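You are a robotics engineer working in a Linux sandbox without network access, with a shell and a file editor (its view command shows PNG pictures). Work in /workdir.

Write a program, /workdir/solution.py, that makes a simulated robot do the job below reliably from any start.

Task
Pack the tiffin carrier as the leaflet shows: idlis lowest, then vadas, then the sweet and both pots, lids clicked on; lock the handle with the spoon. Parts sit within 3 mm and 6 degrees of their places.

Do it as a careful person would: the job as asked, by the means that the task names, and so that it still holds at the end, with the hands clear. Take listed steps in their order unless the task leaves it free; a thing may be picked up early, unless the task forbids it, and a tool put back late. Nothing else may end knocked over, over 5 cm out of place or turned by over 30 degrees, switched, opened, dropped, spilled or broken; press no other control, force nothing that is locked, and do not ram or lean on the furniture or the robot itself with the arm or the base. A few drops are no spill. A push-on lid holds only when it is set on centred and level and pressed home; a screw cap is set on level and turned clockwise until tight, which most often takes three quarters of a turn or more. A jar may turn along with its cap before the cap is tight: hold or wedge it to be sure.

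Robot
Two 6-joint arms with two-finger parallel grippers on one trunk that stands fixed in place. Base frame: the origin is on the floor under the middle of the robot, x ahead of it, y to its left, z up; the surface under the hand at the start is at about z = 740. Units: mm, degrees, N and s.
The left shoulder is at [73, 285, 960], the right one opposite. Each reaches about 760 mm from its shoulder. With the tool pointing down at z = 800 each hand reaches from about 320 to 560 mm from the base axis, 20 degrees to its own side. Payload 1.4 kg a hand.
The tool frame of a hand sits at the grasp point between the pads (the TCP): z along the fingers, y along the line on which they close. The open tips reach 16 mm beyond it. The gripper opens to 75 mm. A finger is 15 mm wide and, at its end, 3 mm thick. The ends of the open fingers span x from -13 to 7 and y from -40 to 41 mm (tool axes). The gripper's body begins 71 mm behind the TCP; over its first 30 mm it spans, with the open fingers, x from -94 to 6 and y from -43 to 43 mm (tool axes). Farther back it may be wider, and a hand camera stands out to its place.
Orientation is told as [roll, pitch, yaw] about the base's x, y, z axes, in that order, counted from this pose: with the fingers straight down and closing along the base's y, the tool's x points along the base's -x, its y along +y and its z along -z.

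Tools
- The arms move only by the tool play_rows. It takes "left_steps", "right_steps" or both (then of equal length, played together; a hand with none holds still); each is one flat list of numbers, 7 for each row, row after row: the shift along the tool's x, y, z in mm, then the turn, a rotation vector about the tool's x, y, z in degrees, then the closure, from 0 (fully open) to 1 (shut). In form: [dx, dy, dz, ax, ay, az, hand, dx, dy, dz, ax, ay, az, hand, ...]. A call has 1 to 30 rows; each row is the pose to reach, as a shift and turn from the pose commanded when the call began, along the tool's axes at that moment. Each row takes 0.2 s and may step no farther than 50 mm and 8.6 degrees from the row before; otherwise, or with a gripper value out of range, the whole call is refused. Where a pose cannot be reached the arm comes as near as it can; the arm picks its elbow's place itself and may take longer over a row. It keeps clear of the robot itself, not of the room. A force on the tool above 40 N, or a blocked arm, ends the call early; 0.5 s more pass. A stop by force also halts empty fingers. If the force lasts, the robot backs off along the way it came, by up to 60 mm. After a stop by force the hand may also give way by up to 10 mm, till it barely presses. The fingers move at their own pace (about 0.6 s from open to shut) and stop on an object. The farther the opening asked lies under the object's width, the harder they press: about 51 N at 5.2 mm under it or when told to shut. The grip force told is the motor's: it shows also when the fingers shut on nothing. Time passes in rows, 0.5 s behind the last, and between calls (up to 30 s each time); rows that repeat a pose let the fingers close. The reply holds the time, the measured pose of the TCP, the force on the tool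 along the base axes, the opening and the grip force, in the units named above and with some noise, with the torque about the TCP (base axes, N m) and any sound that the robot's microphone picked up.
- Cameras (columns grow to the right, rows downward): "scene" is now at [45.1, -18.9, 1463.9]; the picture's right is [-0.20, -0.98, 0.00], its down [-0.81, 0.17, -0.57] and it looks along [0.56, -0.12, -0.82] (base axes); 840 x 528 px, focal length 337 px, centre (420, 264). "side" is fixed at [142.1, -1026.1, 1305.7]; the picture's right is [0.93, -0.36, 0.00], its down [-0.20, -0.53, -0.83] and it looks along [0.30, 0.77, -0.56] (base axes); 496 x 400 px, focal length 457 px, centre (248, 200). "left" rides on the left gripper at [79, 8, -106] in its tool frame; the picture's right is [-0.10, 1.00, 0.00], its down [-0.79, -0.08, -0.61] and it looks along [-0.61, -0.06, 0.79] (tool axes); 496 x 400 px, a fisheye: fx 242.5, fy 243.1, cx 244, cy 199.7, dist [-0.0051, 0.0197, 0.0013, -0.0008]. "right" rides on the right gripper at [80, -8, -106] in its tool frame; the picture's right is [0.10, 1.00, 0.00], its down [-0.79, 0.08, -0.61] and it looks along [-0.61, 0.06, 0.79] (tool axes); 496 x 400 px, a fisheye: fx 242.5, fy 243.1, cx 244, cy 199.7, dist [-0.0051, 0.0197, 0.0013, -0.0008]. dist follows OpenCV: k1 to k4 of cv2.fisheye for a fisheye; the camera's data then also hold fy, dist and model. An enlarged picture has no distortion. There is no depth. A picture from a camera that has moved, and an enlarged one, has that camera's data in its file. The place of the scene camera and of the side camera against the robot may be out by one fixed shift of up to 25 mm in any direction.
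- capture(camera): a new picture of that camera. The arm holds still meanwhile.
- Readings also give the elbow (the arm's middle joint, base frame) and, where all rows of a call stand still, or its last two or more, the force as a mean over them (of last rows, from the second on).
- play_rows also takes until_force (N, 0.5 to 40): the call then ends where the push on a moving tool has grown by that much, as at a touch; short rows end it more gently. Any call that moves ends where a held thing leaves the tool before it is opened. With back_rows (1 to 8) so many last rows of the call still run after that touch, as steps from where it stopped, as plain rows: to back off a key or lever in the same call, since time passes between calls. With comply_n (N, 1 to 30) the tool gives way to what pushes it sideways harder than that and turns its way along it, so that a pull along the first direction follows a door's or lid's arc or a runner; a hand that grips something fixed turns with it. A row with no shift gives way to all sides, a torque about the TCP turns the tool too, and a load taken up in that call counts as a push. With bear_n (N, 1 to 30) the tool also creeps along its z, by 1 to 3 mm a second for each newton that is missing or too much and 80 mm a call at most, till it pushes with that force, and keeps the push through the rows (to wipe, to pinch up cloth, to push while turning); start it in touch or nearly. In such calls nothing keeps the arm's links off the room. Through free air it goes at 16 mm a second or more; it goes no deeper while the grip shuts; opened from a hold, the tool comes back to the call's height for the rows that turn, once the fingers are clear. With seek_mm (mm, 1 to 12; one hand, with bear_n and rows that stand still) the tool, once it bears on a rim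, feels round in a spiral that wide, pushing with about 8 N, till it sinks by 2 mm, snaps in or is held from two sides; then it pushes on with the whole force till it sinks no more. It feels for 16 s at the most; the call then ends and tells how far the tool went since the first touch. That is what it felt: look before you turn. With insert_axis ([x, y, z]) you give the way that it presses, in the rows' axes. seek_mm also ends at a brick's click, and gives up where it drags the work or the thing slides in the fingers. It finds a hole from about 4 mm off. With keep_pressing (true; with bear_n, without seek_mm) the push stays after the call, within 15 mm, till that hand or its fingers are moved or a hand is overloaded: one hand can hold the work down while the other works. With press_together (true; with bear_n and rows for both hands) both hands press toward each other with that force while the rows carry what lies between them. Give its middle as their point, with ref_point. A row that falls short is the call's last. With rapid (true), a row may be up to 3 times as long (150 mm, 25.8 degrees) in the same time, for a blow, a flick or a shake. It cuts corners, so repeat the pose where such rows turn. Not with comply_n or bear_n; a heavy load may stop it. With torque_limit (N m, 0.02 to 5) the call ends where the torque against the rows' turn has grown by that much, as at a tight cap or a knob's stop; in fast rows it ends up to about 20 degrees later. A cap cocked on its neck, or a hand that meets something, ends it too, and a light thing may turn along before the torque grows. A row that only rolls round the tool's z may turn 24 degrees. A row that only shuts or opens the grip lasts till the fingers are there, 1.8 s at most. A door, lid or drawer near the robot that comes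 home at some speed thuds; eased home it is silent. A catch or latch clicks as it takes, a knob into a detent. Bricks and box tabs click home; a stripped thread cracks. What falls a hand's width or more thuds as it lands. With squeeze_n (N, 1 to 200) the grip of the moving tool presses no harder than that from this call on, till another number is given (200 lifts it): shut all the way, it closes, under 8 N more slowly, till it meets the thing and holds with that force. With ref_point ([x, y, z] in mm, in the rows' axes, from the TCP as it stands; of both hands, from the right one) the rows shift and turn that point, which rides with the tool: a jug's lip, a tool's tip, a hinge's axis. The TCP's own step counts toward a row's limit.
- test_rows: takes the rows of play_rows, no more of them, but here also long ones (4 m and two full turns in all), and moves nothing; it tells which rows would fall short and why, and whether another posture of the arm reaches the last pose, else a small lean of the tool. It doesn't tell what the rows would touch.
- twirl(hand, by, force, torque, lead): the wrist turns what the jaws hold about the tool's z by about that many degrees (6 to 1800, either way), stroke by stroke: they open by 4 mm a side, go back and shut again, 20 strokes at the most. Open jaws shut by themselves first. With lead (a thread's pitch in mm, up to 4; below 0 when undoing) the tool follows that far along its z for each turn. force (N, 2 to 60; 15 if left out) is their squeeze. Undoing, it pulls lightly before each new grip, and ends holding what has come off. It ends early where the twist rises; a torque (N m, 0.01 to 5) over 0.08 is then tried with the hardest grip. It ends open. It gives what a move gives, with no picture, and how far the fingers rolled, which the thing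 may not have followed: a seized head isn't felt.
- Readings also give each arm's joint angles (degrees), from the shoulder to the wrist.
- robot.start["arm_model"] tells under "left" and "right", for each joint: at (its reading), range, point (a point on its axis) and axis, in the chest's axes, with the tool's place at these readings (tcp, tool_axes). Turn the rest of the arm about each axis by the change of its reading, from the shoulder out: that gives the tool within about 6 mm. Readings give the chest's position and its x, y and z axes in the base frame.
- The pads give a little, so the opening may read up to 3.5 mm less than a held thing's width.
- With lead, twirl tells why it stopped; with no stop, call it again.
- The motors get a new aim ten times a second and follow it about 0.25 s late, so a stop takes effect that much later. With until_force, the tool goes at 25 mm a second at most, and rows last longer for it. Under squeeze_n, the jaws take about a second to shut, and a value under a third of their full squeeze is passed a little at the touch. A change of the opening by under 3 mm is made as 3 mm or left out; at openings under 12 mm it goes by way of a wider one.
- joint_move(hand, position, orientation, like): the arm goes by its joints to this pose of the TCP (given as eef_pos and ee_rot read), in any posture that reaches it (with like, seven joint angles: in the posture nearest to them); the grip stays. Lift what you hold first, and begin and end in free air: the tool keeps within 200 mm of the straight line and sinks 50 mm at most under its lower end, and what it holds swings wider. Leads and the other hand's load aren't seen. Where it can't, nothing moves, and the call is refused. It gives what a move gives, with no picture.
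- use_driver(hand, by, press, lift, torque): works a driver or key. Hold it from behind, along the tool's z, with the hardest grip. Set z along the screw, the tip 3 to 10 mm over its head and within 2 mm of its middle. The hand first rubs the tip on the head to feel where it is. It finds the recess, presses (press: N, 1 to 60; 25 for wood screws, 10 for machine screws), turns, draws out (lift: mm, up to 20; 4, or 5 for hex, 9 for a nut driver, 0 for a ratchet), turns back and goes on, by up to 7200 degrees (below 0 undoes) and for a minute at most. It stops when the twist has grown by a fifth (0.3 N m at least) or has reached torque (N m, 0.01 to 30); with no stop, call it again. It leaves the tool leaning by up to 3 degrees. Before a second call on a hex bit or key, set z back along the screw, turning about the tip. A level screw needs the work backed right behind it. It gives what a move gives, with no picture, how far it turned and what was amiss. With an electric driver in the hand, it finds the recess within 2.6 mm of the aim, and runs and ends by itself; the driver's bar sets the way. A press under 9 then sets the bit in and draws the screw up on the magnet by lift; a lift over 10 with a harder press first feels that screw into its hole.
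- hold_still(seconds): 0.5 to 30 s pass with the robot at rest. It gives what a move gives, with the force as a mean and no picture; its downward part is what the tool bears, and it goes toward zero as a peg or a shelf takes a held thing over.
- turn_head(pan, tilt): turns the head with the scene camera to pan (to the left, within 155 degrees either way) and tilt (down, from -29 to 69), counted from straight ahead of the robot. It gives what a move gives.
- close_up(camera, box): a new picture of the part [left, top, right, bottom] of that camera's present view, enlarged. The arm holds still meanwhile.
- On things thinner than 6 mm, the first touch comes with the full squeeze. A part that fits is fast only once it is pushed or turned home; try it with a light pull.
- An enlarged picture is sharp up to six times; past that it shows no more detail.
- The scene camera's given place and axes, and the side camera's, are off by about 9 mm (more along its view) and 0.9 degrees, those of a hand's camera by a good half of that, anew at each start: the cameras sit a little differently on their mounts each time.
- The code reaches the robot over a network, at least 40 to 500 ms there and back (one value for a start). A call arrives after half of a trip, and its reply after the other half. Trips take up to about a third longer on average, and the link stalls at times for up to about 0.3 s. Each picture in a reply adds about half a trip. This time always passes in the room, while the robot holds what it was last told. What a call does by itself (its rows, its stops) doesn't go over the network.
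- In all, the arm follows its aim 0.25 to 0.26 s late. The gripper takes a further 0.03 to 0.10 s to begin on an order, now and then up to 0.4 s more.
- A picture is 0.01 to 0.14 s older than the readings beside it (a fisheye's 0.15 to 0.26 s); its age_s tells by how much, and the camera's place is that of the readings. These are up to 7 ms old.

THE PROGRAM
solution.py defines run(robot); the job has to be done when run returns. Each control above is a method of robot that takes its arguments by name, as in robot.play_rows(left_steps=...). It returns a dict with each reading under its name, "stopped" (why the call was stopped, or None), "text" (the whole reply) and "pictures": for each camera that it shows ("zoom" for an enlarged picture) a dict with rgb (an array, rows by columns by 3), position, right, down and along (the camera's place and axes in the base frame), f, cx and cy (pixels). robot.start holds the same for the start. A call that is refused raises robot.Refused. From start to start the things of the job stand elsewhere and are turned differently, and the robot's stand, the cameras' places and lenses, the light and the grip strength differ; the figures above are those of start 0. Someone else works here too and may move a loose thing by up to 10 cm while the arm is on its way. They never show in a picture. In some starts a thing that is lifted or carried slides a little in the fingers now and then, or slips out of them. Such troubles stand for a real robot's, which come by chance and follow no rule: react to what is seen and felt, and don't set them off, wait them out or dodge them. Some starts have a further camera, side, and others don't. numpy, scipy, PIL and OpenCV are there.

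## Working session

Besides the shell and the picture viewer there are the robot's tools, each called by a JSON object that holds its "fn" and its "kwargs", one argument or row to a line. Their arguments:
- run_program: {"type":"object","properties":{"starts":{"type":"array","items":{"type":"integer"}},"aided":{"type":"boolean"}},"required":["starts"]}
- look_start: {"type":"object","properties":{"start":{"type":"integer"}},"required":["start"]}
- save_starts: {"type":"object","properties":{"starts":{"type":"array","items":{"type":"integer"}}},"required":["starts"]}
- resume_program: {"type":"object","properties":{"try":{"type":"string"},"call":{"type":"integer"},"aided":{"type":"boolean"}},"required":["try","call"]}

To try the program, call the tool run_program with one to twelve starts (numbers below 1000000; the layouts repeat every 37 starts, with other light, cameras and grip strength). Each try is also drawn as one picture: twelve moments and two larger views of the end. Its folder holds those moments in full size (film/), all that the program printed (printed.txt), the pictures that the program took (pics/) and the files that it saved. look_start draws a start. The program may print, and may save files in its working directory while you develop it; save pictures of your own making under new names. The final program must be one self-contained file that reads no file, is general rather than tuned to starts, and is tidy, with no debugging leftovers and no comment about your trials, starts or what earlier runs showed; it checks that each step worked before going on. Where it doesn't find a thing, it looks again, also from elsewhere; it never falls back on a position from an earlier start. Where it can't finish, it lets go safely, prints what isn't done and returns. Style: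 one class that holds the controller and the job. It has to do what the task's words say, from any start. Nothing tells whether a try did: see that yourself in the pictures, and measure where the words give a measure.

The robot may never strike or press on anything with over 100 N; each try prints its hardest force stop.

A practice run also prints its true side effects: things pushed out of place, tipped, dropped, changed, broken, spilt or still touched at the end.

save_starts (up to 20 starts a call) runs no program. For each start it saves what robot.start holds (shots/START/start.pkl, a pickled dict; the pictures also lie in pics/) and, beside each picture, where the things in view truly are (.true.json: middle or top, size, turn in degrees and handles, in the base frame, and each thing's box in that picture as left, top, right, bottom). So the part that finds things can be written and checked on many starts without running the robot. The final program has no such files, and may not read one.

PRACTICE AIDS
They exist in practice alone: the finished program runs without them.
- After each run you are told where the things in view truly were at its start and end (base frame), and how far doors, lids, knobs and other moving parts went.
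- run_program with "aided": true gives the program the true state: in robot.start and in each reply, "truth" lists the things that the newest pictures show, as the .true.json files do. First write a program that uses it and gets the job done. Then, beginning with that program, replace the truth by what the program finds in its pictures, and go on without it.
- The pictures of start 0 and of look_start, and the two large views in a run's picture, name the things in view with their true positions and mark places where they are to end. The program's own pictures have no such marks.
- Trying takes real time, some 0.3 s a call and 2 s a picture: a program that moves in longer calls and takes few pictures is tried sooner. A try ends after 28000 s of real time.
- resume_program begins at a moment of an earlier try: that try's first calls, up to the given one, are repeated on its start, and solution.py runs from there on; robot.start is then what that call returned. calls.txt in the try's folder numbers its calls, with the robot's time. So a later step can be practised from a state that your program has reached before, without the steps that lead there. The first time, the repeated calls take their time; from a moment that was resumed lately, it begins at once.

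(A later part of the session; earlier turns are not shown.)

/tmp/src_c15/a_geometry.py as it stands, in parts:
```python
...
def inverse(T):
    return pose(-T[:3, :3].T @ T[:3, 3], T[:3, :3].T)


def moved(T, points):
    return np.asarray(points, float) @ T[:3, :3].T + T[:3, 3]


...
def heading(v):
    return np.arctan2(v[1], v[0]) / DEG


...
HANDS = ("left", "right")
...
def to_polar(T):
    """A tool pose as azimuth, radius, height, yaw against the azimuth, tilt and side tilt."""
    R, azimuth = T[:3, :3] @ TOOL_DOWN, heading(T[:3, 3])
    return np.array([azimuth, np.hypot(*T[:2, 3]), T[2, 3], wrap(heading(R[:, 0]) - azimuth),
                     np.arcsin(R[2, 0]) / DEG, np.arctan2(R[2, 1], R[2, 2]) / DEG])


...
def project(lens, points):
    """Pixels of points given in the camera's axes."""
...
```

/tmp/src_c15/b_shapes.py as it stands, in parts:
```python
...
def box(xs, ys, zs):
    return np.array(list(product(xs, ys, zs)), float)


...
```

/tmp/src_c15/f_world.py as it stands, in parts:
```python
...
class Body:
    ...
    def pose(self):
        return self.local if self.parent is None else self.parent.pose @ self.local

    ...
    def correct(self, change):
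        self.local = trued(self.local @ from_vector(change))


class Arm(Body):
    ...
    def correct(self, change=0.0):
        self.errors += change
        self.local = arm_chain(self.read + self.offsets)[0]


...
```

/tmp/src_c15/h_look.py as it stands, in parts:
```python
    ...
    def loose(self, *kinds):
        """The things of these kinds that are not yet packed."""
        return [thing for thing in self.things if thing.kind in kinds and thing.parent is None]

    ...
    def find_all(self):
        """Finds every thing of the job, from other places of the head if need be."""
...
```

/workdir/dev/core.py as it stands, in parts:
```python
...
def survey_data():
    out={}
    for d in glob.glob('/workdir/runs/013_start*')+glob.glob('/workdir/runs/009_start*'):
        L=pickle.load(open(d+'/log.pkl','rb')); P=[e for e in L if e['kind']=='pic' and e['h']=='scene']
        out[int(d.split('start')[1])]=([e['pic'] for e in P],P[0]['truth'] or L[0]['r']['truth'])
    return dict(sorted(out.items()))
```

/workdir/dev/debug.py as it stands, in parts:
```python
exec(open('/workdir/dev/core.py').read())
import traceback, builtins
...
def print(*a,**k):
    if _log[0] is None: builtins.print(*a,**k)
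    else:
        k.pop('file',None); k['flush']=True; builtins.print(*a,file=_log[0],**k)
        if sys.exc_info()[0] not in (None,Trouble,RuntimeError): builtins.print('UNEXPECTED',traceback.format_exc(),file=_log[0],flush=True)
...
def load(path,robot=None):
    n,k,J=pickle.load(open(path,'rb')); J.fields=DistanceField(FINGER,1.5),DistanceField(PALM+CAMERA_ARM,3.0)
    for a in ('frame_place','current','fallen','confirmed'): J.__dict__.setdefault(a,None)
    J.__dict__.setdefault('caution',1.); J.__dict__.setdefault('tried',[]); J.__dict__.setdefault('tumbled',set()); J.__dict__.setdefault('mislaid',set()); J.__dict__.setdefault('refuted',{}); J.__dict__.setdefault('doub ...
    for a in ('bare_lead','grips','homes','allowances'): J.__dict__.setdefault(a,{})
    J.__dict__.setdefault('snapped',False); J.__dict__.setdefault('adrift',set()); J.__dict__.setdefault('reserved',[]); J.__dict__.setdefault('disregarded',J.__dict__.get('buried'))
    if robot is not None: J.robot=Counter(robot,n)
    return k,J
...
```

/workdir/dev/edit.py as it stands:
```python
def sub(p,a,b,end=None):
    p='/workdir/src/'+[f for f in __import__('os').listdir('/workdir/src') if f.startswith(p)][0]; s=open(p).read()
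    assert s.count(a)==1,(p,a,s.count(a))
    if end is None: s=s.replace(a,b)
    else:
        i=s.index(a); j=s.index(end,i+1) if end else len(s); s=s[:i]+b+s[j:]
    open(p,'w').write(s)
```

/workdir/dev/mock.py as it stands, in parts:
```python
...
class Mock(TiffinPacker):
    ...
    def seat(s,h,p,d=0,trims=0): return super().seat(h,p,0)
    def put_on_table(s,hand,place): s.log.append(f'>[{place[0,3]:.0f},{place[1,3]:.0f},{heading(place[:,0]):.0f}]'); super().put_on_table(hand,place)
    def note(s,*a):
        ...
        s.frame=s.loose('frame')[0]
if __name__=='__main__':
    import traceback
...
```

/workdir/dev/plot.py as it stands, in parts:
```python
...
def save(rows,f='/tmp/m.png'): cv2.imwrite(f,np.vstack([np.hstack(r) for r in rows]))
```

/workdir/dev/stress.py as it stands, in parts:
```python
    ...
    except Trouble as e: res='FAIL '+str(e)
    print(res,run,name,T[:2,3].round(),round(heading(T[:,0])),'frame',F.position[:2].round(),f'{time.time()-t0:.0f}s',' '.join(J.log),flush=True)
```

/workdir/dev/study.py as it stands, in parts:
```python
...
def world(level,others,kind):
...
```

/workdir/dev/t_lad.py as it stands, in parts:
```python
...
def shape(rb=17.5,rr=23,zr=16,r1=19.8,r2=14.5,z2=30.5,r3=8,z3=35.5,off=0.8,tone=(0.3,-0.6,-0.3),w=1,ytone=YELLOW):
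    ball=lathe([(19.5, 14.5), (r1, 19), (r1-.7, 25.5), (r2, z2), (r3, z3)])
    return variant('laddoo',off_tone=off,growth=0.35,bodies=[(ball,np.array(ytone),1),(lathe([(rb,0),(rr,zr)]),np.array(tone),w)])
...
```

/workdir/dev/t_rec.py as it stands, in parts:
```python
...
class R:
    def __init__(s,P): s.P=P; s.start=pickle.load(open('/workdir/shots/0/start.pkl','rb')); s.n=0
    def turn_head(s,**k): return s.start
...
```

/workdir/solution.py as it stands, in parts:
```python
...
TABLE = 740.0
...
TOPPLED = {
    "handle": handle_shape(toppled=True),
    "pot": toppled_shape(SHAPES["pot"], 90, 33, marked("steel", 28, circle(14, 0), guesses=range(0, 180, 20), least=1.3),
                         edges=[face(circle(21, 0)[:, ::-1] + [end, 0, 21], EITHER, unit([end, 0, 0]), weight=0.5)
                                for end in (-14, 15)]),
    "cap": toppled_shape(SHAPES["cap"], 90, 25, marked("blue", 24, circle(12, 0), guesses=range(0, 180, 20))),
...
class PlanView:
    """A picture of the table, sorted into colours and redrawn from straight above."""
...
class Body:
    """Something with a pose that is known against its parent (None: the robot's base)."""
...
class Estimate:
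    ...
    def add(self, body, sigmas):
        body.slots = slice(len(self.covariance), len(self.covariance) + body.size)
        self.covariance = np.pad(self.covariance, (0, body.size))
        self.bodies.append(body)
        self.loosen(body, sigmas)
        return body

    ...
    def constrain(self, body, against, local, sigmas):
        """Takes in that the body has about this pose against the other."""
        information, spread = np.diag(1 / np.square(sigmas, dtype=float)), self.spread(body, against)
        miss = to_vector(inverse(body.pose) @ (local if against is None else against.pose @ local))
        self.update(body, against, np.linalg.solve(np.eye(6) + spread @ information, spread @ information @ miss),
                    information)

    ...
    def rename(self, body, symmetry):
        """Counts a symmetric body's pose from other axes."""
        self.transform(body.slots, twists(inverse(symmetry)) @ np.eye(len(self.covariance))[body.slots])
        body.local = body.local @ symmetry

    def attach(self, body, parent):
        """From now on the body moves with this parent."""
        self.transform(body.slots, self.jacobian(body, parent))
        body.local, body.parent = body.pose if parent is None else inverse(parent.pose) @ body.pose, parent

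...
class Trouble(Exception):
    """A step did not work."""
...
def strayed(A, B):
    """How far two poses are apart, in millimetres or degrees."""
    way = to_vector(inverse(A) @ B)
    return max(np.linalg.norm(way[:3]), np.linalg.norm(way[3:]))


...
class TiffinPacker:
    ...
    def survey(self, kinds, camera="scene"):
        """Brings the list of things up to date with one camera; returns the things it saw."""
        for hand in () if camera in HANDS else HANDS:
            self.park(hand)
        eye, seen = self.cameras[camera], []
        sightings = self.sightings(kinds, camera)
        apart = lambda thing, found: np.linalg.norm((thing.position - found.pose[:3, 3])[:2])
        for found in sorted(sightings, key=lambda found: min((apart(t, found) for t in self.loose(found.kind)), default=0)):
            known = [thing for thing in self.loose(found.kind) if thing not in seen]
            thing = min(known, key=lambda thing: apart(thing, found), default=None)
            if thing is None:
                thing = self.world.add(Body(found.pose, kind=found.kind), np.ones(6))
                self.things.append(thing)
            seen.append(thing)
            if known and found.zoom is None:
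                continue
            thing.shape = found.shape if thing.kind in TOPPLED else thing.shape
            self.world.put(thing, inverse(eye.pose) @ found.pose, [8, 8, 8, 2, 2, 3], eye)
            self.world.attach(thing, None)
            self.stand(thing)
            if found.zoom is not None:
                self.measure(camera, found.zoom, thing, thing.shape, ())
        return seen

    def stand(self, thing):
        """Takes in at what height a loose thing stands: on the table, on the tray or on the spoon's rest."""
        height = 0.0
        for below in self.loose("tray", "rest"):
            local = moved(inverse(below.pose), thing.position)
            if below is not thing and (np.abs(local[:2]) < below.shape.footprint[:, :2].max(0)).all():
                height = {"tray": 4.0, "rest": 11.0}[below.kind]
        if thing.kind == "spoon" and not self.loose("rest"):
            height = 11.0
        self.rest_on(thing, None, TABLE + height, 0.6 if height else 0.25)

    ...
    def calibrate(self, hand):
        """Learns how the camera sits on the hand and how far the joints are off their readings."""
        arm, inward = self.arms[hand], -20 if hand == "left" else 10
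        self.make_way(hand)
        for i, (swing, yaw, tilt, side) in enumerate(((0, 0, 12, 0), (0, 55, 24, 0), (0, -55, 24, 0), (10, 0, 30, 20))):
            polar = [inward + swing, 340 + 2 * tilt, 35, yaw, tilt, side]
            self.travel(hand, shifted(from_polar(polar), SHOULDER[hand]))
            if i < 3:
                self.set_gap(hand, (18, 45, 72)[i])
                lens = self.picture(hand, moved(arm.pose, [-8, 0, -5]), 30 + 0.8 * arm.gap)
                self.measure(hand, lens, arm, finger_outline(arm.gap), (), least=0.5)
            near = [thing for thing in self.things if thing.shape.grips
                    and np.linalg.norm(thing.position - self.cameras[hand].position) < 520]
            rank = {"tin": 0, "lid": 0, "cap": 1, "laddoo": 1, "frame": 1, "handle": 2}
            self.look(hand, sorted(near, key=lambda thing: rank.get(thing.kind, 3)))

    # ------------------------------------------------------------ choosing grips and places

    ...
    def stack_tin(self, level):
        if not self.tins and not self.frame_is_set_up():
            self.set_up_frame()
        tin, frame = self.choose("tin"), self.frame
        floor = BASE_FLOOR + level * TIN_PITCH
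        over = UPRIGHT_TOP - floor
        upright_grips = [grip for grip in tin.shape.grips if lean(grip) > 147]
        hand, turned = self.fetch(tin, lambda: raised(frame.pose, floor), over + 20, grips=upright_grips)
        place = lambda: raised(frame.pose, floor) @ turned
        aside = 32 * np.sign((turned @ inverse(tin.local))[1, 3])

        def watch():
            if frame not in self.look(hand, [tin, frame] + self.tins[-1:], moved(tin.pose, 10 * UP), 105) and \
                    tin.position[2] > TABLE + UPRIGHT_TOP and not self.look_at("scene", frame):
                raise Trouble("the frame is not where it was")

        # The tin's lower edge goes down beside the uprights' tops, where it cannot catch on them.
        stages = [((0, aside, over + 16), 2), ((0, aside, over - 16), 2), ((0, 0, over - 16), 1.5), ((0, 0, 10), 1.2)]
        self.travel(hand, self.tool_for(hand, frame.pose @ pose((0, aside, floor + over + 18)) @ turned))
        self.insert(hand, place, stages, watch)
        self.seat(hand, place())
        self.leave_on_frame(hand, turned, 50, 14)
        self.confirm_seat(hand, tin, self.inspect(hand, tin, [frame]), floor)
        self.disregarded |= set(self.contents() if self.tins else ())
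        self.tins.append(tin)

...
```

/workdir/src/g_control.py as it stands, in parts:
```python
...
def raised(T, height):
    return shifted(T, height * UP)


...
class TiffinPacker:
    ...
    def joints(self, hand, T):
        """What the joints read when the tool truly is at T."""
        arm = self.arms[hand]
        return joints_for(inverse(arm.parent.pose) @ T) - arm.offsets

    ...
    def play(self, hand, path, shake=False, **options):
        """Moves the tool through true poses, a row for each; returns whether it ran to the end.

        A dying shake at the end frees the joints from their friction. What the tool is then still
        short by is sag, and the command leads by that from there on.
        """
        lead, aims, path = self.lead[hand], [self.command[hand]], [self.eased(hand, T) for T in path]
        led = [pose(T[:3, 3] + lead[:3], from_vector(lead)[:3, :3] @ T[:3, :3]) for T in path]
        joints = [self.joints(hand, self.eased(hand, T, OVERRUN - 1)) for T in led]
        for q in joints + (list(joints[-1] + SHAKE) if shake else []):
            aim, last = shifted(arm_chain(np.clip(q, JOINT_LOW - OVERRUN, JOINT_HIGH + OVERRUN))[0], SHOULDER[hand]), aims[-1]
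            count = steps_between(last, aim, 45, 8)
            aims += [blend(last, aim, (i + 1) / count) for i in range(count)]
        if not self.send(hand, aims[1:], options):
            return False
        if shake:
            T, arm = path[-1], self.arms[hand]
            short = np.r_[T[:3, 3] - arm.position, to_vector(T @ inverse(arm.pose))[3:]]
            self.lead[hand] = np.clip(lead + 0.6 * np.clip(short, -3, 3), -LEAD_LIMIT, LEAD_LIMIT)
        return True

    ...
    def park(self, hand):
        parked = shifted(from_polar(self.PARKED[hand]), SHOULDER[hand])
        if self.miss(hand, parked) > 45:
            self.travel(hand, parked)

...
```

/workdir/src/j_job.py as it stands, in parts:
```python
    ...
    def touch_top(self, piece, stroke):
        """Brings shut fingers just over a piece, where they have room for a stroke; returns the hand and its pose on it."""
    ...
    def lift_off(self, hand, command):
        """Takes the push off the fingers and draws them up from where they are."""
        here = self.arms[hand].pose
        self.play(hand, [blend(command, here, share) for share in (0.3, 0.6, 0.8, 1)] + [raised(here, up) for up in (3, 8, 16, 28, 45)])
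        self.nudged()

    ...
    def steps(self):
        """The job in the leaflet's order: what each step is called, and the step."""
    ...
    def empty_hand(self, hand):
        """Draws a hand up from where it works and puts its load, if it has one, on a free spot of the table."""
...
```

{"fn": "run_program", "kwargs": {
  "starts": [28,29,30,31]
}}

```text
start 28: the program ran to its end; ended at 3143 s after 1384 calls; force stops 0; side effects: none; picture: runs/046_start28/film.png
truly, at the start (base frame, mm): tiffin frame middle [663.0, -121.0, 833.0], turned -104.0 degrees; tiffin tin middle [661.0, 62.0, 766.0], turned -1.0 degrees; tiffin tin middle [689.0, -307.0, 766.0], turned 90.0 degrees; tiffin tin middle [750.0, 321.0, 766.0], turned 27.0 degrees; idli middle [467.0, 270.0, 755.0], turned -91.0 degrees; vada middle [389.0, 272.0, 754.0], turned -91.0 degrees; idli middle [465.0, 192.0, 755.0], turned -91.0 degrees; vada middle [387.0, 194.0, 754.0], turned -91.0 degrees; idli middle [463.0, 114.0, 755.0], turned -91.0 degrees; vada middle [385.0, 116.0, 754.0], turned -91.0 degrees; chutney pot middle [388.0, -178.0, 755.0], turned -35.0 degrees; chutney pot middle [392.0, -3.0, 755.0], turned -53.0 degrees; laddoo sweet middle [478.0, -92.0, 758.0], turned 66.0 degrees; tiffin lid middle [728.0, -510.0, 752.0], turned -65.0 degrees; carrying handle middle [572.0, -375.0, 765.0], turned -94.0 degrees; tiffin spoon middle [436.0, -461.0, 754.0], turned -89.0 degrees
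truly, at the end (base frame, mm): tiffin frame middle [414.0, -53.0, 833.0], turned -121.0 degrees; tiffin tin middle [415.0, -53.0, 770.0], turned 59.0 degrees; tiffin tin middle [415.0, -53.0, 816.0], turned 59.0 degrees; tiffin tin middle [415.0, -53.0, 862.0], turned -121.0 degrees; idli middle [440.0, -69.0, 761.0], turned -135.0 degrees; vada middle [439.0, -69.0, 806.0], turned -46.0 degrees; idli middle [387.0, -67.0, 761.0], turned -129.0 degrees; vada middle [387.0, -67.0, 806.0], turned -56.0 degrees; idli middle [415.0, -24.0, 761.0], turned -25.0 degrees; vada middle [415.0, -23.0, 806.0], turned -36.0 degrees; chutney pot middle [416.0, -23.0, 857.0], turned 4.0 degrees; chutney pot middle [390.0, -66.0, 857.0], turned -61.0 degrees; laddoo sweet middle [442.0, -69.0, 860.0], turned -66.0 degrees; tiffin lid middle [416.0, -53.0, 894.0], turned -6.0 degrees; carrying handle middle [415.0, -53.0, 931.0], turned -121.0 degrees; tiffin spoon middle [404.0, -68.0, 912.0], turned -121.0 degrees
the second idli: the tin is not where it was
the third idli: the tin is not where it was
the third idli: the tin is not where it was
The tiffin carrier is packed and locked.

start 29: the program ran to its end; ended at 2366 s after 1070 calls; force stops 0; side effects: none; picture: runs/046_start29/film.png
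truly, at the start (base frame, mm): tiffin frame middle [674.0, -211.0, 833.0], turned -150.0 degrees; tiffin tin middle [626.0, -20.0, 766.0], turned -38.0 degrees; tiffin tin middle [667.0, -401.0, 766.0], turned 134.0 degrees; tiffin tin middle [772.0, 165.0, 766.0], turned 3.0 degrees; idli middle [476.0, 186.0, 755.0], turned -90.0 degrees; vada middle [398.0, 186.0, 754.0], turned -90.0 degrees; idli middle [476.0, 108.0, 755.0], turned -90.0 degrees; vada middle [398.0, 108.0, 754.0], turned -90.0 degrees; idli middle [476.0, 30.0, 755.0], turned -90.0 degrees; vada middle [398.0, 30.0, 754.0], turned -90.0 degrees; chutney pot middle [413.0, -140.0, 755.0], turned -95.0 degrees; chutney pot middle [496.0, -201.0, 755.0], turned -130.0 degrees; laddoo sweet middle [499.0, -305.0, 758.0], turned -5.0 degrees; tiffin lid middle [704.0, -598.0, 752.0], turned -117.0 degrees; carrying handle middle [501.0, -638.0, 765.0], turned 92.0 degrees; tiffin spoon middle [415.0, -436.0, 754.0], turned -73.0 degrees
truly, at the end (base frame, mm): tiffin frame middle [408.0, -122.0, 833.0], turned -119.0 degrees; tiffin tin middle [409.0, -121.0, 770.0], turned -120.0 degrees; tiffin tin middle [409.0, -122.0, 816.0], turned -120.0 degrees; tiffin tin middle [409.0, -121.0, 862.0], turned 61.0 degrees; idli middle [434.0, -137.0, 761.0], turned -100.0 degrees; vada middle [434.0, -137.0, 806.0], turned -100.0 degrees; idli middle [384.0, -136.0, 761.0], turned -103.0 degrees; vada middle [384.0, -136.0, 806.0], turned -96.0 degrees; idli middle [408.0, -90.0, 761.0], turned -63.0 degrees; vada middle [408.0, -91.0, 806.0], turned 29.0 degrees; chutney pot middle [385.0, -137.0, 857.0], turned -109.0 degrees; chutney pot middle [410.0, -90.0, 857.0], turned -149.0 degrees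; laddoo sweet middle [436.0, -138.0, 860.0], turned -35.0 degrees; tiffin lid middle [410.0, -121.0, 894.0], turned -51.0 degrees; carrying handle middle [409.0, -123.0, 931.0], turned -120.0 degrees; tiffin spoon middle [415.0, -436.0, 754.0], turned -73.0 degrees
the handle: the frame is not where it was
threading the spoon: the fingers cannot get at the spoon
threading the spoon: the fingers cannot get at the spoon
threading the spoon: the fingers cannot get at the spoon
threading the spoon: the fingers cannot get at the spoon
threading the spoon: the fingers cannot get at the spoon
threading the spoon: the fingers cannot get at the spoon
threading the spoon: the fingers cannot get at the spoon
Not done: threading the spoon, pushing the spoon home, clearing the hands

start 30: the program ran to its end; ended at 2311 s after 1093 calls; force stops 0; side effects: none; picture: runs/046_start30/film.png
truly, at the start (base frame, mm): tiffin frame middle [666.0, -192.0, 833.0], turned 109.0 degrees; tiffin tin middle [679.0, 8.0, 766.0], turned -168.0 degrees; tiffin tin middle [715.0, -406.0, 766.0], turned 91.0 degrees; tiffin tin middle [742.0, 254.0, 766.0], turned -80.0 degrees; idli middle [480.0, 247.0, 755.0], turned -85.0 degrees; vada middle [403.0, 241.0, 754.0], turned -85.0 degrees; idli middle [487.0, 170.0, 755.0], turned -85.0 degrees; vada middle [409.0, 163.0, 754.0], turned -85.0 degrees; idli middle [493.0, 92.0, 755.0], turned -85.0 degrees; vada middle [415.0, 85.0, 754.0], turned -85.0 degrees; chutney pot middle [380.0, -181.0, 755.0], turned -34.0 degrees; chutney pot middle [533.0, -52.0, 755.0], turned 164.0 degrees; laddoo sweet middle [370.0, -21.0, 758.0], turned -84.0 degrees; tiffin lid middle [598.0, -602.0, 752.0], turned 12.0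 degrees; carrying handle middle [557.0, -359.0, 765.0], turned 98.0 degrees; tiffin spoon middle [404.0, -512.0, 754.0], turned -80.0 degrees
truly, at the end (base frame, mm): tiffin frame middle [405.0, -61.0, 833.0], turned 67.0 degrees; tiffin tin middle [405.0, -62.0, 770.0], turned -113.0 degrees; tiffin tin middle [405.0, -61.0, 862.0], turned 67.0 degrees; tiffin tin middle [405.0, -62.0, 816.0], turned -113.0 degrees; idli middle [432.0, -73.0, 761.0], turned -96.0 degrees; vada middle [431.0, -73.0, 806.0], turned -99.0 degrees; idli middle [383.0, -79.0, 761.0], turned -119.0 degrees; vada middle [380.0, -81.0, 806.0], turned -91.0 degrees; idli middle [402.0, -31.0, 761.0], turned -64.0 degrees; vada middle [400.0, -31.0, 806.0], turned 25.0 degrees; chutney pot middle [402.0, -31.0, 857.0], turned 2.0 degrees; chutney pot middle [381.0, -78.0, 857.0], turned -80.0 degrees; laddoo sweet middle [433.0, -72.0, 860.0], turned -147.0 degrees; tiffin lid middle [406.0, -61.0, 894.0], turned 79.0 degrees; carrying handle middle [405.0, -62.0, 931.0], turned -113.0 degrees; tiffin spoon middle [398.0, -78.0, 912.0], turned -113.0 degrees
the second idli: the idli slipped out of the fingers
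The tiffin carrier is packed and locked.

start 31: the program ran to its end; ended at 1906 s after 760 calls; force stops 0; side effects: none; picture: runs/046_start31/film.png
truly, at the start (base frame, mm): tiffin frame middle [650.0, -233.0, 833.0], turned -11.0 degrees; tiffin tin middle [654.0, -69.0, 766.0], turned -11.0 degrees; tiffin tin middle [600.0, -409.0, 766.0], turned -4.0 degrees; tiffin tin middle [611.0, 152.0, 766.0], turned -153.0 degrees; idli middle [425.0, 142.0, 755.0], turned -90.0 degrees; vada middle [347.0, 142.0, 754.0], turned -90.0 degrees; idli middle [425.0, 64.0, 755.0], turned -90.0 degrees; vada middle [347.0, 64.0, 754.0], turned -90.0 degrees; idli middle [425.0, -14.0, 755.0], turned -90.0 degrees; vada middle [347.0, -14.0, 754.0], turned -90.0 degrees; chutney pot middle [332.0, -464.0, 755.0], turned 119.0 degrees; chutney pot middle [413.0, -381.0, 755.0], turned 91.0 degrees; laddoo sweet middle [520.0, -249.0, 758.0], turned -53.0 degrees; tiffin lid middle [711.0, -583.0, 752.0], turned -117.0 degrees; carrying handle middle [450.0, -620.0, 765.0], turned -81.0 degrees; tiffin spoon middle [319.0, -620.0, 754.0], turned -82.0 degrees
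truly, at the end (base frame, mm): tiffin frame middle [378.0, -170.0, 833.0], turned 57.0 degrees; tiffin tin middle [379.0, -171.0, 770.0], turned 57.0 degrees; tiffin tin middle [379.0, -170.0, 816.0], turned 57.0 degrees; tiffin tin middle [611.0, 152.0, 766.0], turned -153.0 degrees; idli middle [354.0, -156.0, 761.0], turned -100.0 degrees; vada middle [347.0, 142.0, 754.0], turned -90.0 degrees; idli middle [404.0, -158.0, 761.0], turned -106.0 degrees; vada middle [406.0, -156.0, 806.0], turned -102.0 degrees; idli middle [377.0, -200.0, 761.0], turned -90.0 degrees; vada middle [375.0, -202.0, 806.0], turned -88.0 degrees; chutney pot middle [332.0, -464.0, 755.0], turned 119.0 degrees; chutney pot middle [413.0, -381.0, 755.0], turned 91.0 degrees; laddoo sweet middle [520.0, -249.0, 758.0], turned -53.0 degrees; tiffin lid middle [711.0, -583.0, 752.0], turned -117.0 degrees; carrying handle middle [450.0, -620.0, 765.0], turned -81.0 degrees; tiffin spoon middle [319.0, -620.0, 754.0], turned -82.0 degrees
the third idli: no grip suits the idli's place
the third vada: no grip suits the vada's place
the third vada: no grip suits the vada's place
the third vada: no grip suits the vada's place
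the third vada: no grip suits the vada's place
the third vada: no grip suits the vada's place
the third vada: no grip suits the vada's place
the third vada: no grip suits the vada's place
Not done: the third vada, the top tin, the sweet, the first pot, the second pot, the first pot's lid, the second pot's lid, the carrier's lid, the handle, threading the spoon, pushing the spoon home, clearing the hands
```

```bash
cd /workdir; ls runs/046_start31/pics/*scene.png | xargs -n1 basename | tr '\n' ' '; echo; cat > dev/mock2.py <<'EOF'
# the planning of the whole job, on a layout found in the saved pictures of a run
exec(open('/workdir/dev/core.py').read())
import traceback,re
def lens_of(f):
    j=json.load(open(f[:-4]+'.json')); j['rgb']=np.array(Image.open(f).convert('RGB'))
    for k in ('position','right','down','along'): j[k]=np.array(j[k],float)
    return j
class R:
    def __init__(s,d):
        fs=sorted(glob.glob(d+'/pics/*.png'),key=lambda f:int(os.path.basename(f).split('_')[0])); fs=[f for f in fs if not os.path.basename(f).startswith('000')]
        n=next(i for i,f in enumerate(fs) if 'left' in f or 'right' in f); fs=fs[:n]
        sc=[i for i,f in enumerate(fs) if 'scene' in f]; s.P=[lens_of(fs[sc[-1]])]+[lens_of(f) for f in fs[sc[-1]+1:]]
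        s.P=[s.P[0]]+[z for z in s.P[1:] if np.linalg.norm(z['position']-s.P[0]['position'])<1]
        s.start=pickle.load(open('/workdir/shots/0/start.pkl','rb'))
    def turn_head(s,**k): return s.start
    def capture(s,camera): return dict(pictures={camera:s.P[0]})
    def close_up(s,camera,box):
        c=s.P[0]; u=(np.array(box[:2])+box[2:])/2; r=np.array([[(u[0]-c["cx"])/c["f"],(u[1]-c["cy"])/c["f"],1]])*1000
        return dict(pictures=dict(zoom=min(s.P[1:],key=lambda z:np.abs((project(z,r)[0]-[420,264])/[420,264]).max())))
class Mock(TiffinPacker):
    w=0
    def play(s,hand,path,**o):
        s.arms[hand].read=s.joints(hand,path[-1]); s.lead[hand]=s.lead[hand]*0; s.arms[hand].correct(); return True
    def set_gap(s,hand,gap,**o): s.arms[hand].gap=gap
    def look(s,c,things,*a,**k): return things
    def look_at(s,*a,**k): return True
    def shut_on(s,hand,thing,squeeze): s.arms[hand].gap=thing.shape.width; return True
    def press(s,cap):
        h,_=s.touch_top(cap,np.zeros(3)); s.lift_off(h,s.arms[h].pose); s.snapped=True; return h
    def wiggle_down(s,hand,touch): s.play(hand,[raised(touch,-6)]); return True
    def take(s,thing,way,*a):
        s.log.append(f"{thing.kind}:{way.hand[0]}{to_polar(way.grip)[4]:.0f}({way.take_room:.0f},{getattr(way,'put_room',0):.1f})"); return super().take(thing,way,*a)
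    def pull_nearer(s,t): s.log.append('PULL'); super().pull_nearer(t)
    def seat(s,h,p,d=0,trims=0): return super().seat(h,p,0)
    def put_on_table(s,hand,place): s.log.append(f'>[{place[0,3]:.0f},{place[1,3]:.0f},{heading(place[:,0]):.0f}]'); super().put_on_table(hand,place)
def found(d):
    J=TiffinPacker(R(d)); J.park=lambda h:0; J.find_all(); del J.park; return J
if __name__=='__main__':
  for d in sys.argv[1:]:
    t0=time.time(); log=[]
    try:
        J=found('/workdir/runs/'+d); J.__class__=Mock; J.log=log; J.reply=dict(J.reply); J.world.covariance*=1e-3
        for h in HANDS: J.park(h)
        for nm,st in J.steps()[2:]:
            J.current,J.tried,J.caution=None,[],1.
            for i in range(3):
                try: st(); break
                except Trouble as e:
                    log.append(f'TROUBLE<{nm}: {e} @'+'/'.join(f.name for f in traceback.extract_tb(e.__traceback__)[1:])+'>'); J.caution*=.5
                    for h in HANDS: J.empty_hand(h)
                    for h in HANDS: J.park(h)
            else: log.append('GAVEUP'); break
    except Exception as e: log.append('CRASH '+traceback.format_exc()[-400:])
    print(d,f'{time.time()-t0:.0f}s',' '.join(log),flush=True)
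EOF
cat > /tmp/t4.py <<'EOF'
__name__='x'
exec(open('/workdir/dev/mock2.py').read())
J=found('/workdir/runs/046_start29')
for k in ('spoon','rest','handle','lid'): t=J.loose(k)[0]; print(k,t.position,heading(t.pose[:,0]))
print('true spoon in rest axes',moved(inverse(J.loose('rest')[0].pose),[415,-436,751]))
EOF
python /tmp/t4.py; grep -n "rest" src/*.py | grep -v rest_on
```

```text
000_scene.png 007_scene.png 008_scene.png 146_scene.png 370_scene.png 707_scene.png 727_scene.png 747_scene.png 767_scene.png 787_scene.png 807_scene.png 
spoon [ 378.81 -451.82  750.9 ] 106.54085820889647
rest [ 373.97 -435.52  739.91] 106.54085820889647
handle [ 465.65 -653.83  740.01] 91.51339514042061
lid [ 668.85 -613.42  739.98] -0.045851687162336556
true spoon in rest axes [-12.14 -39.19  11.1 ]
src/b_shapes.py:132:    def nearest(self, points):
src/c_parts.py:193:    "rest": part([box((-62, 62), (-17, 17), (0, 5))], None, count=0),
src/c_parts.py:206:# Where shut fingers are laid on a thing to pull it, the surest way first: so far ahead of its middle and so high,
src/d_match.py:156:    rest = np.einsum("ni,ij,nj->n", line.jacobian, prior - gain @ motion @ prior, line.jacobian)
src/d_match.py:158:    width = min(np.sqrt(rest.mean() + 0.5 * step ** 2), 14)
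src/e_survey.py:30:        self.nearest = np.linalg.norm(colours[:, :, None] - hues([rgb for _, rgb in PALETTE]), axis=3).argmin(2)
src/e_survey.py:44:        return self.redrawn(wanted[self.nearest], height)
src/g_control.py:133:                nearest = np.argmin([strayed(self.command[hand], aim) for aim in aims[:count]])
src/g_control.py:134:                return self.send(hand, aims[nearest:], options, alarms + 1)
src/g_control.py:168:        """Goes straight to a pose and comes to rest there; returns how far off it is in the end."""
src/g_control.py:240:        room = min(room, self.fields[0].nearest(np.c_[local[:, 0], np.abs(local[:, 1]) - gap / 2, local[:, 2]]))
src/g_control.py:247:        return min(room, self.fields[1].nearest(local) - 1,
src/h_look.py:99:        """Finds things of these kinds on the table, each place once, the surest first; mislaid ones may have toppled."""
src/h_look.py:160:        """Takes in at what height a loose thing stands: on the table, on the tray or on the spoon's rest."""
src/h_look.py:162:        for below in self.loose("tray", "rest"):
src/h_look.py:165:                height = {"tray": 4.0, "rest": 11.0}[below.kind]
src/h_look.py:166:        if thing.kind == "spoon" and not self.loose("rest"):
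src/h_look.py:179:                rest = self.world.add(Body(self.loose("spoon")[0].pose @ pose((17, 0, -11)), kind="rest"), np.zeros(6))
src/h_look.py:180:                self.things.append(rest)
src/i_carry.py:80:        """Free places on the table for a thing, those with most room round them and nearest to it first."""
src/j_job.py:5:        """The thing that the present step is about: the nearest one of its kind, and the same on a new attempt."""
src/j_job.py:272:        """The stroke that brings a cake nearest to its aim with room for the hand: way, tool axes and height."""
src/j_job.py:455:        start, rest = arm.position, np.array(self.reply[hand + "_wrist_force"]) * [0.5, 0.5, 0]
src/j_job.py:457:            force = self.reply[hand + "_wrist_force"] - rest
```

```bash
cd /workdir; python - <<'EOF'
from PIL import Image,ImageDraw
import glob,os
fs=sorted(glob.glob('runs/046_start31/pics/*scene.png'))[1:5]+sorted(glob.glob('runs/046_start29/pics/*scene.png'),key=lambda f:int(os.path.basename(f).split('_')[0]))[-2:]
M=Image.new('RGB',(1260,528))
for k,f in enumerate(fs):
    i=Image.open(f).resize((420,264)); ImageDraw.Draw(i).text((3,3),f[9:],fill=(255,255,0)); M.paste(i,(k%3*420,k//3*264))
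M.save('/tmp/m.png')
EOF
ls -d runs/*_start* | sed 's/.*runs\///' | awk -F_start '{l=$2%37; r[l]=$0} END{for(l in r) print l,r[l]}' | sort -n | tr '\n' ' '
```

```text
0 036_start74 1 038_start38 2 032_start2 3 036_start77 4 032_start41 5 040_start42 6 040_start43 7 040_start44 8 032_start8 9 039_start46 10 040_start47 11 026_start11 12 038_start49 13 022_start13 14 038_start14 15 033_start52 16 022_start16 17 013_start17 18 036_start92 19 038_start56 20 044_start20 21 044_start21 22 044_start22 23 044_start23 24 045_start24 25 045_start25 26 045_start26 27 045_start27 28 046_start28 29 046_start29 30 046_start30 31 046_start31 
```

View /tmp/m.png

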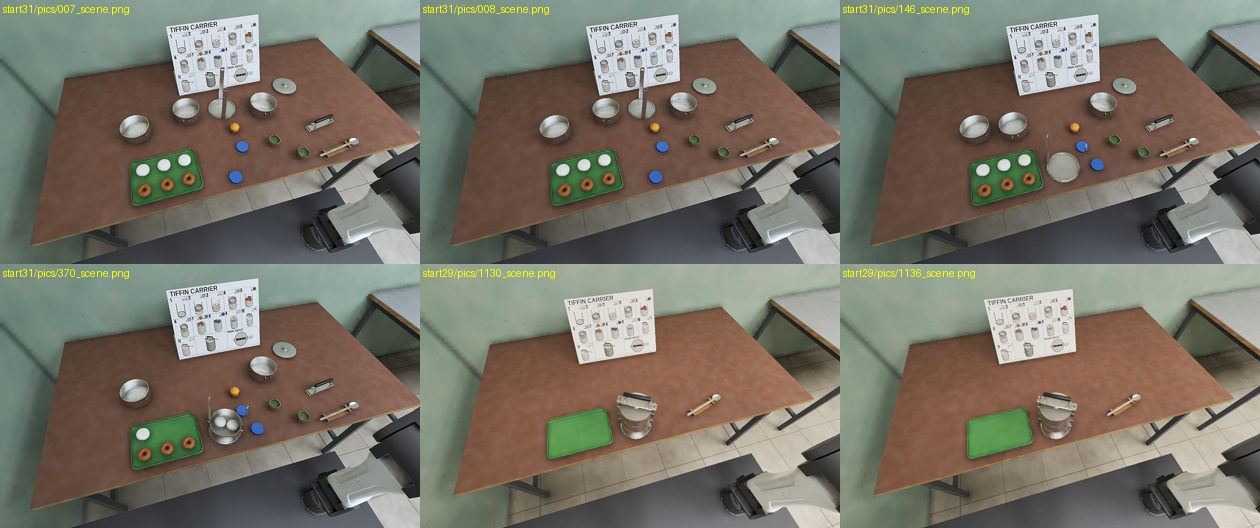

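```bash
cd /workdir; cat > /tmp/e6.py <<'EOF'
exec(open('/workdir/dev/edit.py').read())
sub('h', '''                rest = self.world.add(Body(self.loose("spoon")[0].pose @ pose((17, 0, -11)), kind="rest"), np.zeros(6))
''', '''                rest = self.world.add(Body(pose((17, 0, -11)), self.loose("spoon")[0], "rest"), np.zeros(6))
                self.world.attach(rest, None)
''')
sub('h', '''            if below is not thing and (np.abs(local[:2]) < below.shape.footprint[:, :2].max(0)).all():
''', '''            doubt = 20 * ((thing.kind, below.kind) == ("spoon", "rest") and thing not in self.tumbled)
            if below is not thing and (np.abs(local[:2]) < below.shape.footprint[:, :2].max(0) + doubt).all():
''')
sub('h', '''            thing.shape = found.shape if thing.kind in TOPPLED else thing.shape
''', '''            thing.shape = found.shape if thing.kind in TOPPLED else thing.shape
            if thing.shape.period == 180 and found.pose[:3, 0] @ thing.pose[:3, 0] < 0:
                found.pose = found.pose @ pose(yaw=180)
''')
sub('h', '''            self.look(hand, sorted(near, key=lambda thing: rank.get(thing.kind, 3)))
''', '''            self.look(hand, sorted(near, key=lambda thing: rank.get(thing.kind, 3)))
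        self.view = PlanView(self.view.lens, self.cameras["scene"].pose)
''')
sub('j', '''        place = lambda: raised(frame.pose, floor) @ turned
        aside = 32''', '''        if not self.tins and strayed(frame.pose, self.frame_place) > 22:
            raise Trouble("the frame is no longer in its place")
        place = lambda: raised(frame.pose, floor) @ turned
        aside = 32''')
EOF
python /tmp/e6.py; python dev/build.py; cp solution.py /tmp/sol_v4.py
cat > /tmp/t5.py <<'EOF'
__name__='x'
exec(open('/workdir/dev/mock2.py').read())
J=found('/workdir/runs/046_start29'); sp,re_=J.loose('spoon')[0],J.loose('rest')[0]
print(sp.position,re_.position,re_.parent)
for k,p in (('handle',(501,-638)),('lid',(704,-598)),('frame',(674,-211))):
    t=J.loose(k)[0]; J.world.constrain(t,None,pose(np.r_[p,TABLE],yaw=heading(t.pose[:,0])),[1,1,1e3,1e3,1e3,1e3])
print(sp.position,re_.position,moved(inverse(re_.pose),[415,-436,751]))
f=J.frame; J.world.rename(f,pose(yaw=180)); print(heading(f.pose[:,0])); J.park=lambda h:0; J.survey(('tin','lid','frame')); print(heading(f.pose[:,0]))
J.view=PlanView(J.view.lens,J.cameras['scene'].pose); print(J.view.top.sum())
EOF
python /tmp/t5.py; (timeout 40 python dev/mock2.py 046_start31 | cut -c1-900)
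```

```text
2747 lines; longest 136 ; over 130: 4
[ 378.81 -451.82  750.9 ] [ 373.97 -435.52  739.91] None
[ 413.88 -436.93  750.89] [ 409.01 -420.64  739.9 ] [-16.43  -1.34  11.11]
-149.20312278293179
-149.20430183452717
119930
```

```bash
cd /workdir; A="046_start31 046_start29 045_start26 044_start22 036_start74 032_start2 032_start41 040_start43 032_start8 040_start47 038_start49 038_start14 022_start16 038_start56 045_start27 046_start30"; B="045_start24 044_start23 044_start20 044_start21 038_start38 036_start77 040_start42 040_start44 039_start46 026_start11 022_start13 033_start52 013_start17 036_start92 045_start25 046_start28"
cp -r src /tmp/src_v4
setsid nohup nice -n 19 python dev/mock2.py $A > /tmp/mA.txt 2>&1 &
setsid nohup nice -n 19 python dev/mock2.py $B > /tmp/mB.txt 2>&1 &
setsid nohup bash -c 'sleep 420; top -b -n 2 -d 5 | tail -40 > /tmp/top.txt' >/dev/null 2>&1 &
sleep 1; cmp solution.py /tmp/sol_v4.py && echo same
```

```text
same
```

{"fn": "run_program", "kwargs": {
  "starts": [32,33,34,35]
}}

```text
start 32: the program ran to its end; ended at 2532 s after 1196 calls; force stops 0; side effects: none; picture: runs/047_start32/film.png
truly, at the start (base frame, mm): tiffin frame middle [614.0, -104.0, 833.0], turned 91.0 degrees; tiffin tin middle [515.0, 80.0, 766.0], turned -8.0 degrees; tiffin tin middle [445.0, -281.0, 766.0], turned -17.0 degrees; tiffin tin middle [673.0, 273.0, 766.0], turned -165.0 degrees; idli middle [364.0, 272.0, 755.0], turned -91.0 degrees; vada middle [286.0, 272.0, 754.0], turned -91.0 degrees; idli middle [364.0, 194.0, 755.0], turned -91.0 degrees; vada middle [286.0, 194.0, 754.0], turned -91.0 degrees; idli middle [363.0, 116.0, 755.0], turned -91.0 degrees; vada middle [285.0, 116.0, 754.0],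 turned -91.0 degrees; chutney pot middle [484.0, -150.0, 755.0], turned -55.0 degrees; chutney pot middle [305.0, -158.0, 755.0], turned 8.0 degrees; laddoo sweet middle [359.0, -45.0, 758.0], turned -46.0 degrees; tiffin lid middle [679.0, -493.0, 752.0], turned -45.0 degrees; carrying handle middle [422.0, -438.0, 765.0], turned 50.0 degrees; tiffin spoon middle [267.0, -404.0, 754.0], turned -91.0 degrees
truly, at the end (base frame, mm): tiffin frame middle [408.0, -48.0, 833.0], turned 59.0 degrees; tiffin tin middle [409.0, -48.0, 770.0], turned 59.0 degrees; tiffin tin middle [409.0, -48.0, 816.0], turned 59.0 degrees; tiffin tin middle [408.0, -48.0, 862.0], turned -122.0 degrees; idli middle [433.0, -63.0, 761.0], turned -117.0 degrees; vada middle [435.0, -64.0, 806.0], turned -179.0 degrees; idli middle [381.0, -61.0, 761.0], turned -102.0 degrees; vada middle [381.0, -62.0, 806.0], turned -4.0 degrees; idli middle [409.0, -16.0, 761.0], turned -59.0 degrees; vada middle [409.0, -17.0, 806.0], turned 33.0 degrees; chutney pot middle [409.0, -18.0, 857.0], turned 4.0 degrees; chutney pot middle [383.0, -61.0, 857.0], turned 118.0 degrees; laddoo sweet middle [433.0, -63.0, 860.0], turned -47.0 degrees; tiffin lid middle [410.0, -48.0, 894.0], turned 14.0 degrees; carrying handle middle [408.0, -48.0, 931.0], turned 59.0 degrees; tiffin spoon middle [398.0, -63.0, 912.0], turned -120.0 degrees
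the third idli: the tin is not where it was
the first vada: the vada slipped out of the fingers
the top tin: the tin slipped out of the fingers
The tiffin carrier is packed and locked.

start 33: the program ran to its end; ended at 2105 s after 936 calls; force stops 0; side effects: none; picture: runs/047_start33/film.png
truly, at the start (base frame, mm): tiffin frame middle [500.0, -100.0, 833.0], turned -90.0 degrees; tiffin tin middle [543.0, 69.0, 766.0], turned 151.0 degrees; tiffin tin middle [587.0, -274.0, 766.0], turned 160.0 degrees; tiffin tin middle [618.0, 268.0, 766.0], turned -122.0 degrees; idli middle [371.0, 301.0, 755.0], turned -84.0 degrees; vada middle [293.0, 293.0, 754.0], turned -84.0 degrees; idli middle [378.0, 224.0, 755.0], turned -84.0 degrees; vada middle [301.0, 216.0, 754.0], turned -84.0 degrees; idli middle [386.0, 146.0, 755.0], turned -84.0 degrees; vada middle [308.0, 138.0, 754.0], turned -84.0 degrees; chutney pot middle [353.0, -205.0, 755.0], turned 105.0 degrees; chutney pot middle [650.0, -91.0, 755.0], turned -43.0 degrees; laddoo sweet middle [316.0, -91.0, 758.0], turned -10.0 degrees; tiffin lid middle [525.0, -434.0, 752.0], turned -10.0 degrees; carrying handle middle [558.0, -574.0, 765.0], turned 35.0 degrees; tiffin spoon middle [295.0, -450.0, 754.0], turned -94.0 degrees
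truly, at the end (base frame, mm): tiffin frame middle [434.0, -78.0, 833.0], turned -122.0 degrees; tiffin tin middle [434.0, -78.0, 770.0], turned -122.0 degrees; tiffin tin middle [434.0, -77.0, 816.0], turned -122.0 degrees; tiffin tin middle [434.0, -77.0, 862.0], turned -122.0 degrees; idli middle [459.0, -94.0, 761.0], turned -78.0 degrees; vada middle [458.0, -92.0, 806.0], turned -178.0 degrees; idli middle [409.0, -91.0, 761.0], turned -130.0 degrees; vada middle [406.0, -90.0, 806.0], turned -80.0 degrees; idli middle [435.0, -47.0, 761.0], turned -89.0 degrees; vada middle [435.0, -47.0, 806.0], turned -58.0 degrees; chutney pot middle [437.0, -46.0, 857.0], turned 162.0 degrees; chutney pot middle [409.0, -91.0, 857.0], turned -55.0 degrees; laddoo sweet middle [459.0, -93.0, 860.0], turned -94.0 degrees; tiffin lid middle [434.0, -78.0, 894.0], turned 37.0 degrees; carrying handle middle [434.0, -77.0, 931.0], turned 59.0 degrees; tiffin spoon middle [424.0, -94.0, 912.0], turned -121.0 degrees
The tiffin carrier is packed and locked.

start 34: the program ran to its end; ended at 3299 s after 1526 calls; force stops 0; side effects: none; picture: runs/047_start34/film.png
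truly, at the start (base frame, mm): tiffin frame middle [495.0, -109.0, 833.0], turned -86.0 degrees; tiffin tin middle [506.0, 165.0, 766.0], turned -109.0 degrees; tiffin tin middle [502.0, -304.0, 766.0], turned 68.0 degrees; tiffin tin middle [495.0, 391.0, 766.0], turned -171.0 degrees; idli middle [320.0, 312.0, 755.0], turned -93.0 degrees; vada middle [242.0, 316.0, 754.0], turned -93.0 degrees; idli middle [317.0, 234.0, 755.0], turned -93.0 degrees; vada middle [239.0, 238.0, 754.0], turned -93.0 degrees; idli middle [313.0, 156.0, 755.0], turned -93.0 degrees; vada middle [235.0, 160.0, 754.0], turned -93.0 degrees; chutney pot middle [252.0, 22.0, 755.0], turned 69.0 degrees; chutney pot middle [302.0, -342.0, 755.0], turned 142.0 degrees; laddoo sweet middle [315.0, -104.0, 758.0], turned 15.0 degrees; tiffin lid middle [571.0, -498.0, 752.0], turned 7.0 degrees; carrying handle middle [390.0, -616.0, 765.0], turned 104.0 degrees; tiffin spoon middle [302.0, -505.0, 754.0], turned -86.0 degrees
truly, at the end (base frame, mm): tiffin frame middle [388.0, 14.0, 833.0], turned -117.0 degrees; tiffin tin middle [388.0, 14.0, 816.0], turned -117.0 degrees; tiffin tin middle [388.0, 14.0, 770.0], turned 63.0 degrees; tiffin tin middle [389.0, 15.0, 862.0], turned 64.0 degrees; idli middle [414.0, 0.0, 761.0], turned -72.0 degrees; vada middle [414.0, 0.0, 806.0], turned -172.0 degrees; idli middle [363.0, -3.0, 761.0], turned -86.0 degrees; vada middle [363.0, -3.0, 806.0], turned -29.0 degrees; idli middle [387.0, 45.0, 761.0], turned -52.0 degrees; vada middle [386.0, 43.0, 806.0], turned -46.0 degrees; chutney pot middle [387.0, 44.0, 857.0], turned 82.0 degrees; chutney pot middle [364.0, -2.0, 857.0], turned -171.0 degrees; laddoo sweet middle [416.0, 1.0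, 860.0], turned -74.0 degrees; tiffin lid middle [389.0, 15.0, 894.0], turned 69.0 degrees; carrying handle middle [389.0, 15.0, 931.0], turned -117.0 degrees; tiffin spoon middle [379.0, -2.0, 912.0], turned -116.0 degrees
the tin for the idlis: the tin slipped out of the fingers
the tin for the idlis: lost the tin
the tin for the idlis: lost the tin
the tin for the idlis: lost the tin
the second idli: the idli does not lie in the tin as it should
the first pot's lid: the cap slipped out of the fingers
the handle: the frame is not where it was
the handle: the frame is not where it was
The tiffin carrier is packed and locked.

start 35: the program ran to its end; ended at 753 s after 408 calls; force stops 0; side effects: none; picture: runs/047_start35/film.png
truly, at the start (base frame, mm): tiffin frame middle [415.0, -221.0, 833.0], turned -77.0 degrees; tiffin tin middle [582.0, -93.0, 766.0], turned 79.0 degrees; tiffin tin middle [573.0, -354.0, 766.0], turned 98.0 degrees; tiffin tin middle [547.0, 82.0, 766.0], turned -178.0 degrees; idli middle [401.0, 225.0, 755.0], turned -104.0 degrees; vada middle [325.0, 244.0, 754.0], turned -104.0 degrees; idli middle [382.0, 149.0, 755.0], turned -104.0 degrees; vada middle [306.0, 168.0, 754.0], turned -104.0 degrees; idli middle [363.0, 73.0, 755.0], turned -104.0 degrees; vada middle [287.0, 92.0, 754.0], turned -104.0 degrees; chutney pot middle [213.0, -41.0, 755.0], turned 8.0 degrees; chutney pot middle [291.0, -194.0, 755.0], turned -157.0 degrees; laddoo sweet middle [367.0, -66.0, 758.0], turned 82.0 degrees; tiffin lid middle [482.0, -537.0, 752.0], turned 85.0 degrees; carrying handle middle [441.0, -382.0, 765.0], turned 97.0 degrees; tiffin spoon middle [335.0, -581.0, 754.0], turned -59.0 degrees
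truly, at the end (base frame, mm): tiffin frame middle [424.0, -88.0, 833.0], turned -125.0 degrees; tiffin tin middle [425.0, -87.0, 770.0], turned 55.0 degrees; tiffin tin middle [573.0, -354.0, 766.0], turned 98.0 degrees; tiffin tin middle [547.0, 82.0, 766.0], turned -178.0 degrees; idli middle [401.0, 225.0, 755.0], turned -104.0 degrees; vada middle [325.0, 244.0, 754.0], turned -104.0 degrees; idli middle [452.0, -103.0, 761.0], turned -86.0 degrees; vada middle [306.0, 168.0, 754.0], turned -104.0 degrees; idli middle [426.0, -56.0, 761.0], turned -68.0 degrees; vada middle [287.0, 92.0, 754.0], turned -104.0 degrees; chutney pot middle [213.0, -41.0, 755.0], turned 8.0 degrees; chutney pot middle [291.0, -194.0, 755.0], turned -157.0 degrees; laddoo sweet middle [275.0, -99.0, 758.0], turned 112.0 degrees; tiffin lid middle [482.0, -537.0, 752.0], turned 85.0 degrees; carrying handle middle [441.0, -382.0, 765.0], turned 97.0 degrees; tiffin spoon middle [335.0, -581.0, 754.0], turned -59.0 degrees
the second idli: the idli slipped out of the fingers
the second idli: the fingers cannot get at the idli
the second idli: the fingers cannot get at the idli
the second idli: the fingers cannot get at the idli
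the second idli: the fingers cannot get at the idli
the second idli: the fingers cannot get at the idli
the second idli: the fingers cannot get at the idli
Not done: the second idli, the third idli, the tin for the vadas, the first vada, the second vada, the third vada, the top tin, the sweet, the first pot, the second pot, the first pot's lid, the second pot's lid, the carrier's lid, the handle, threading the spoon, pushing the spoon home, clearing the hands
```

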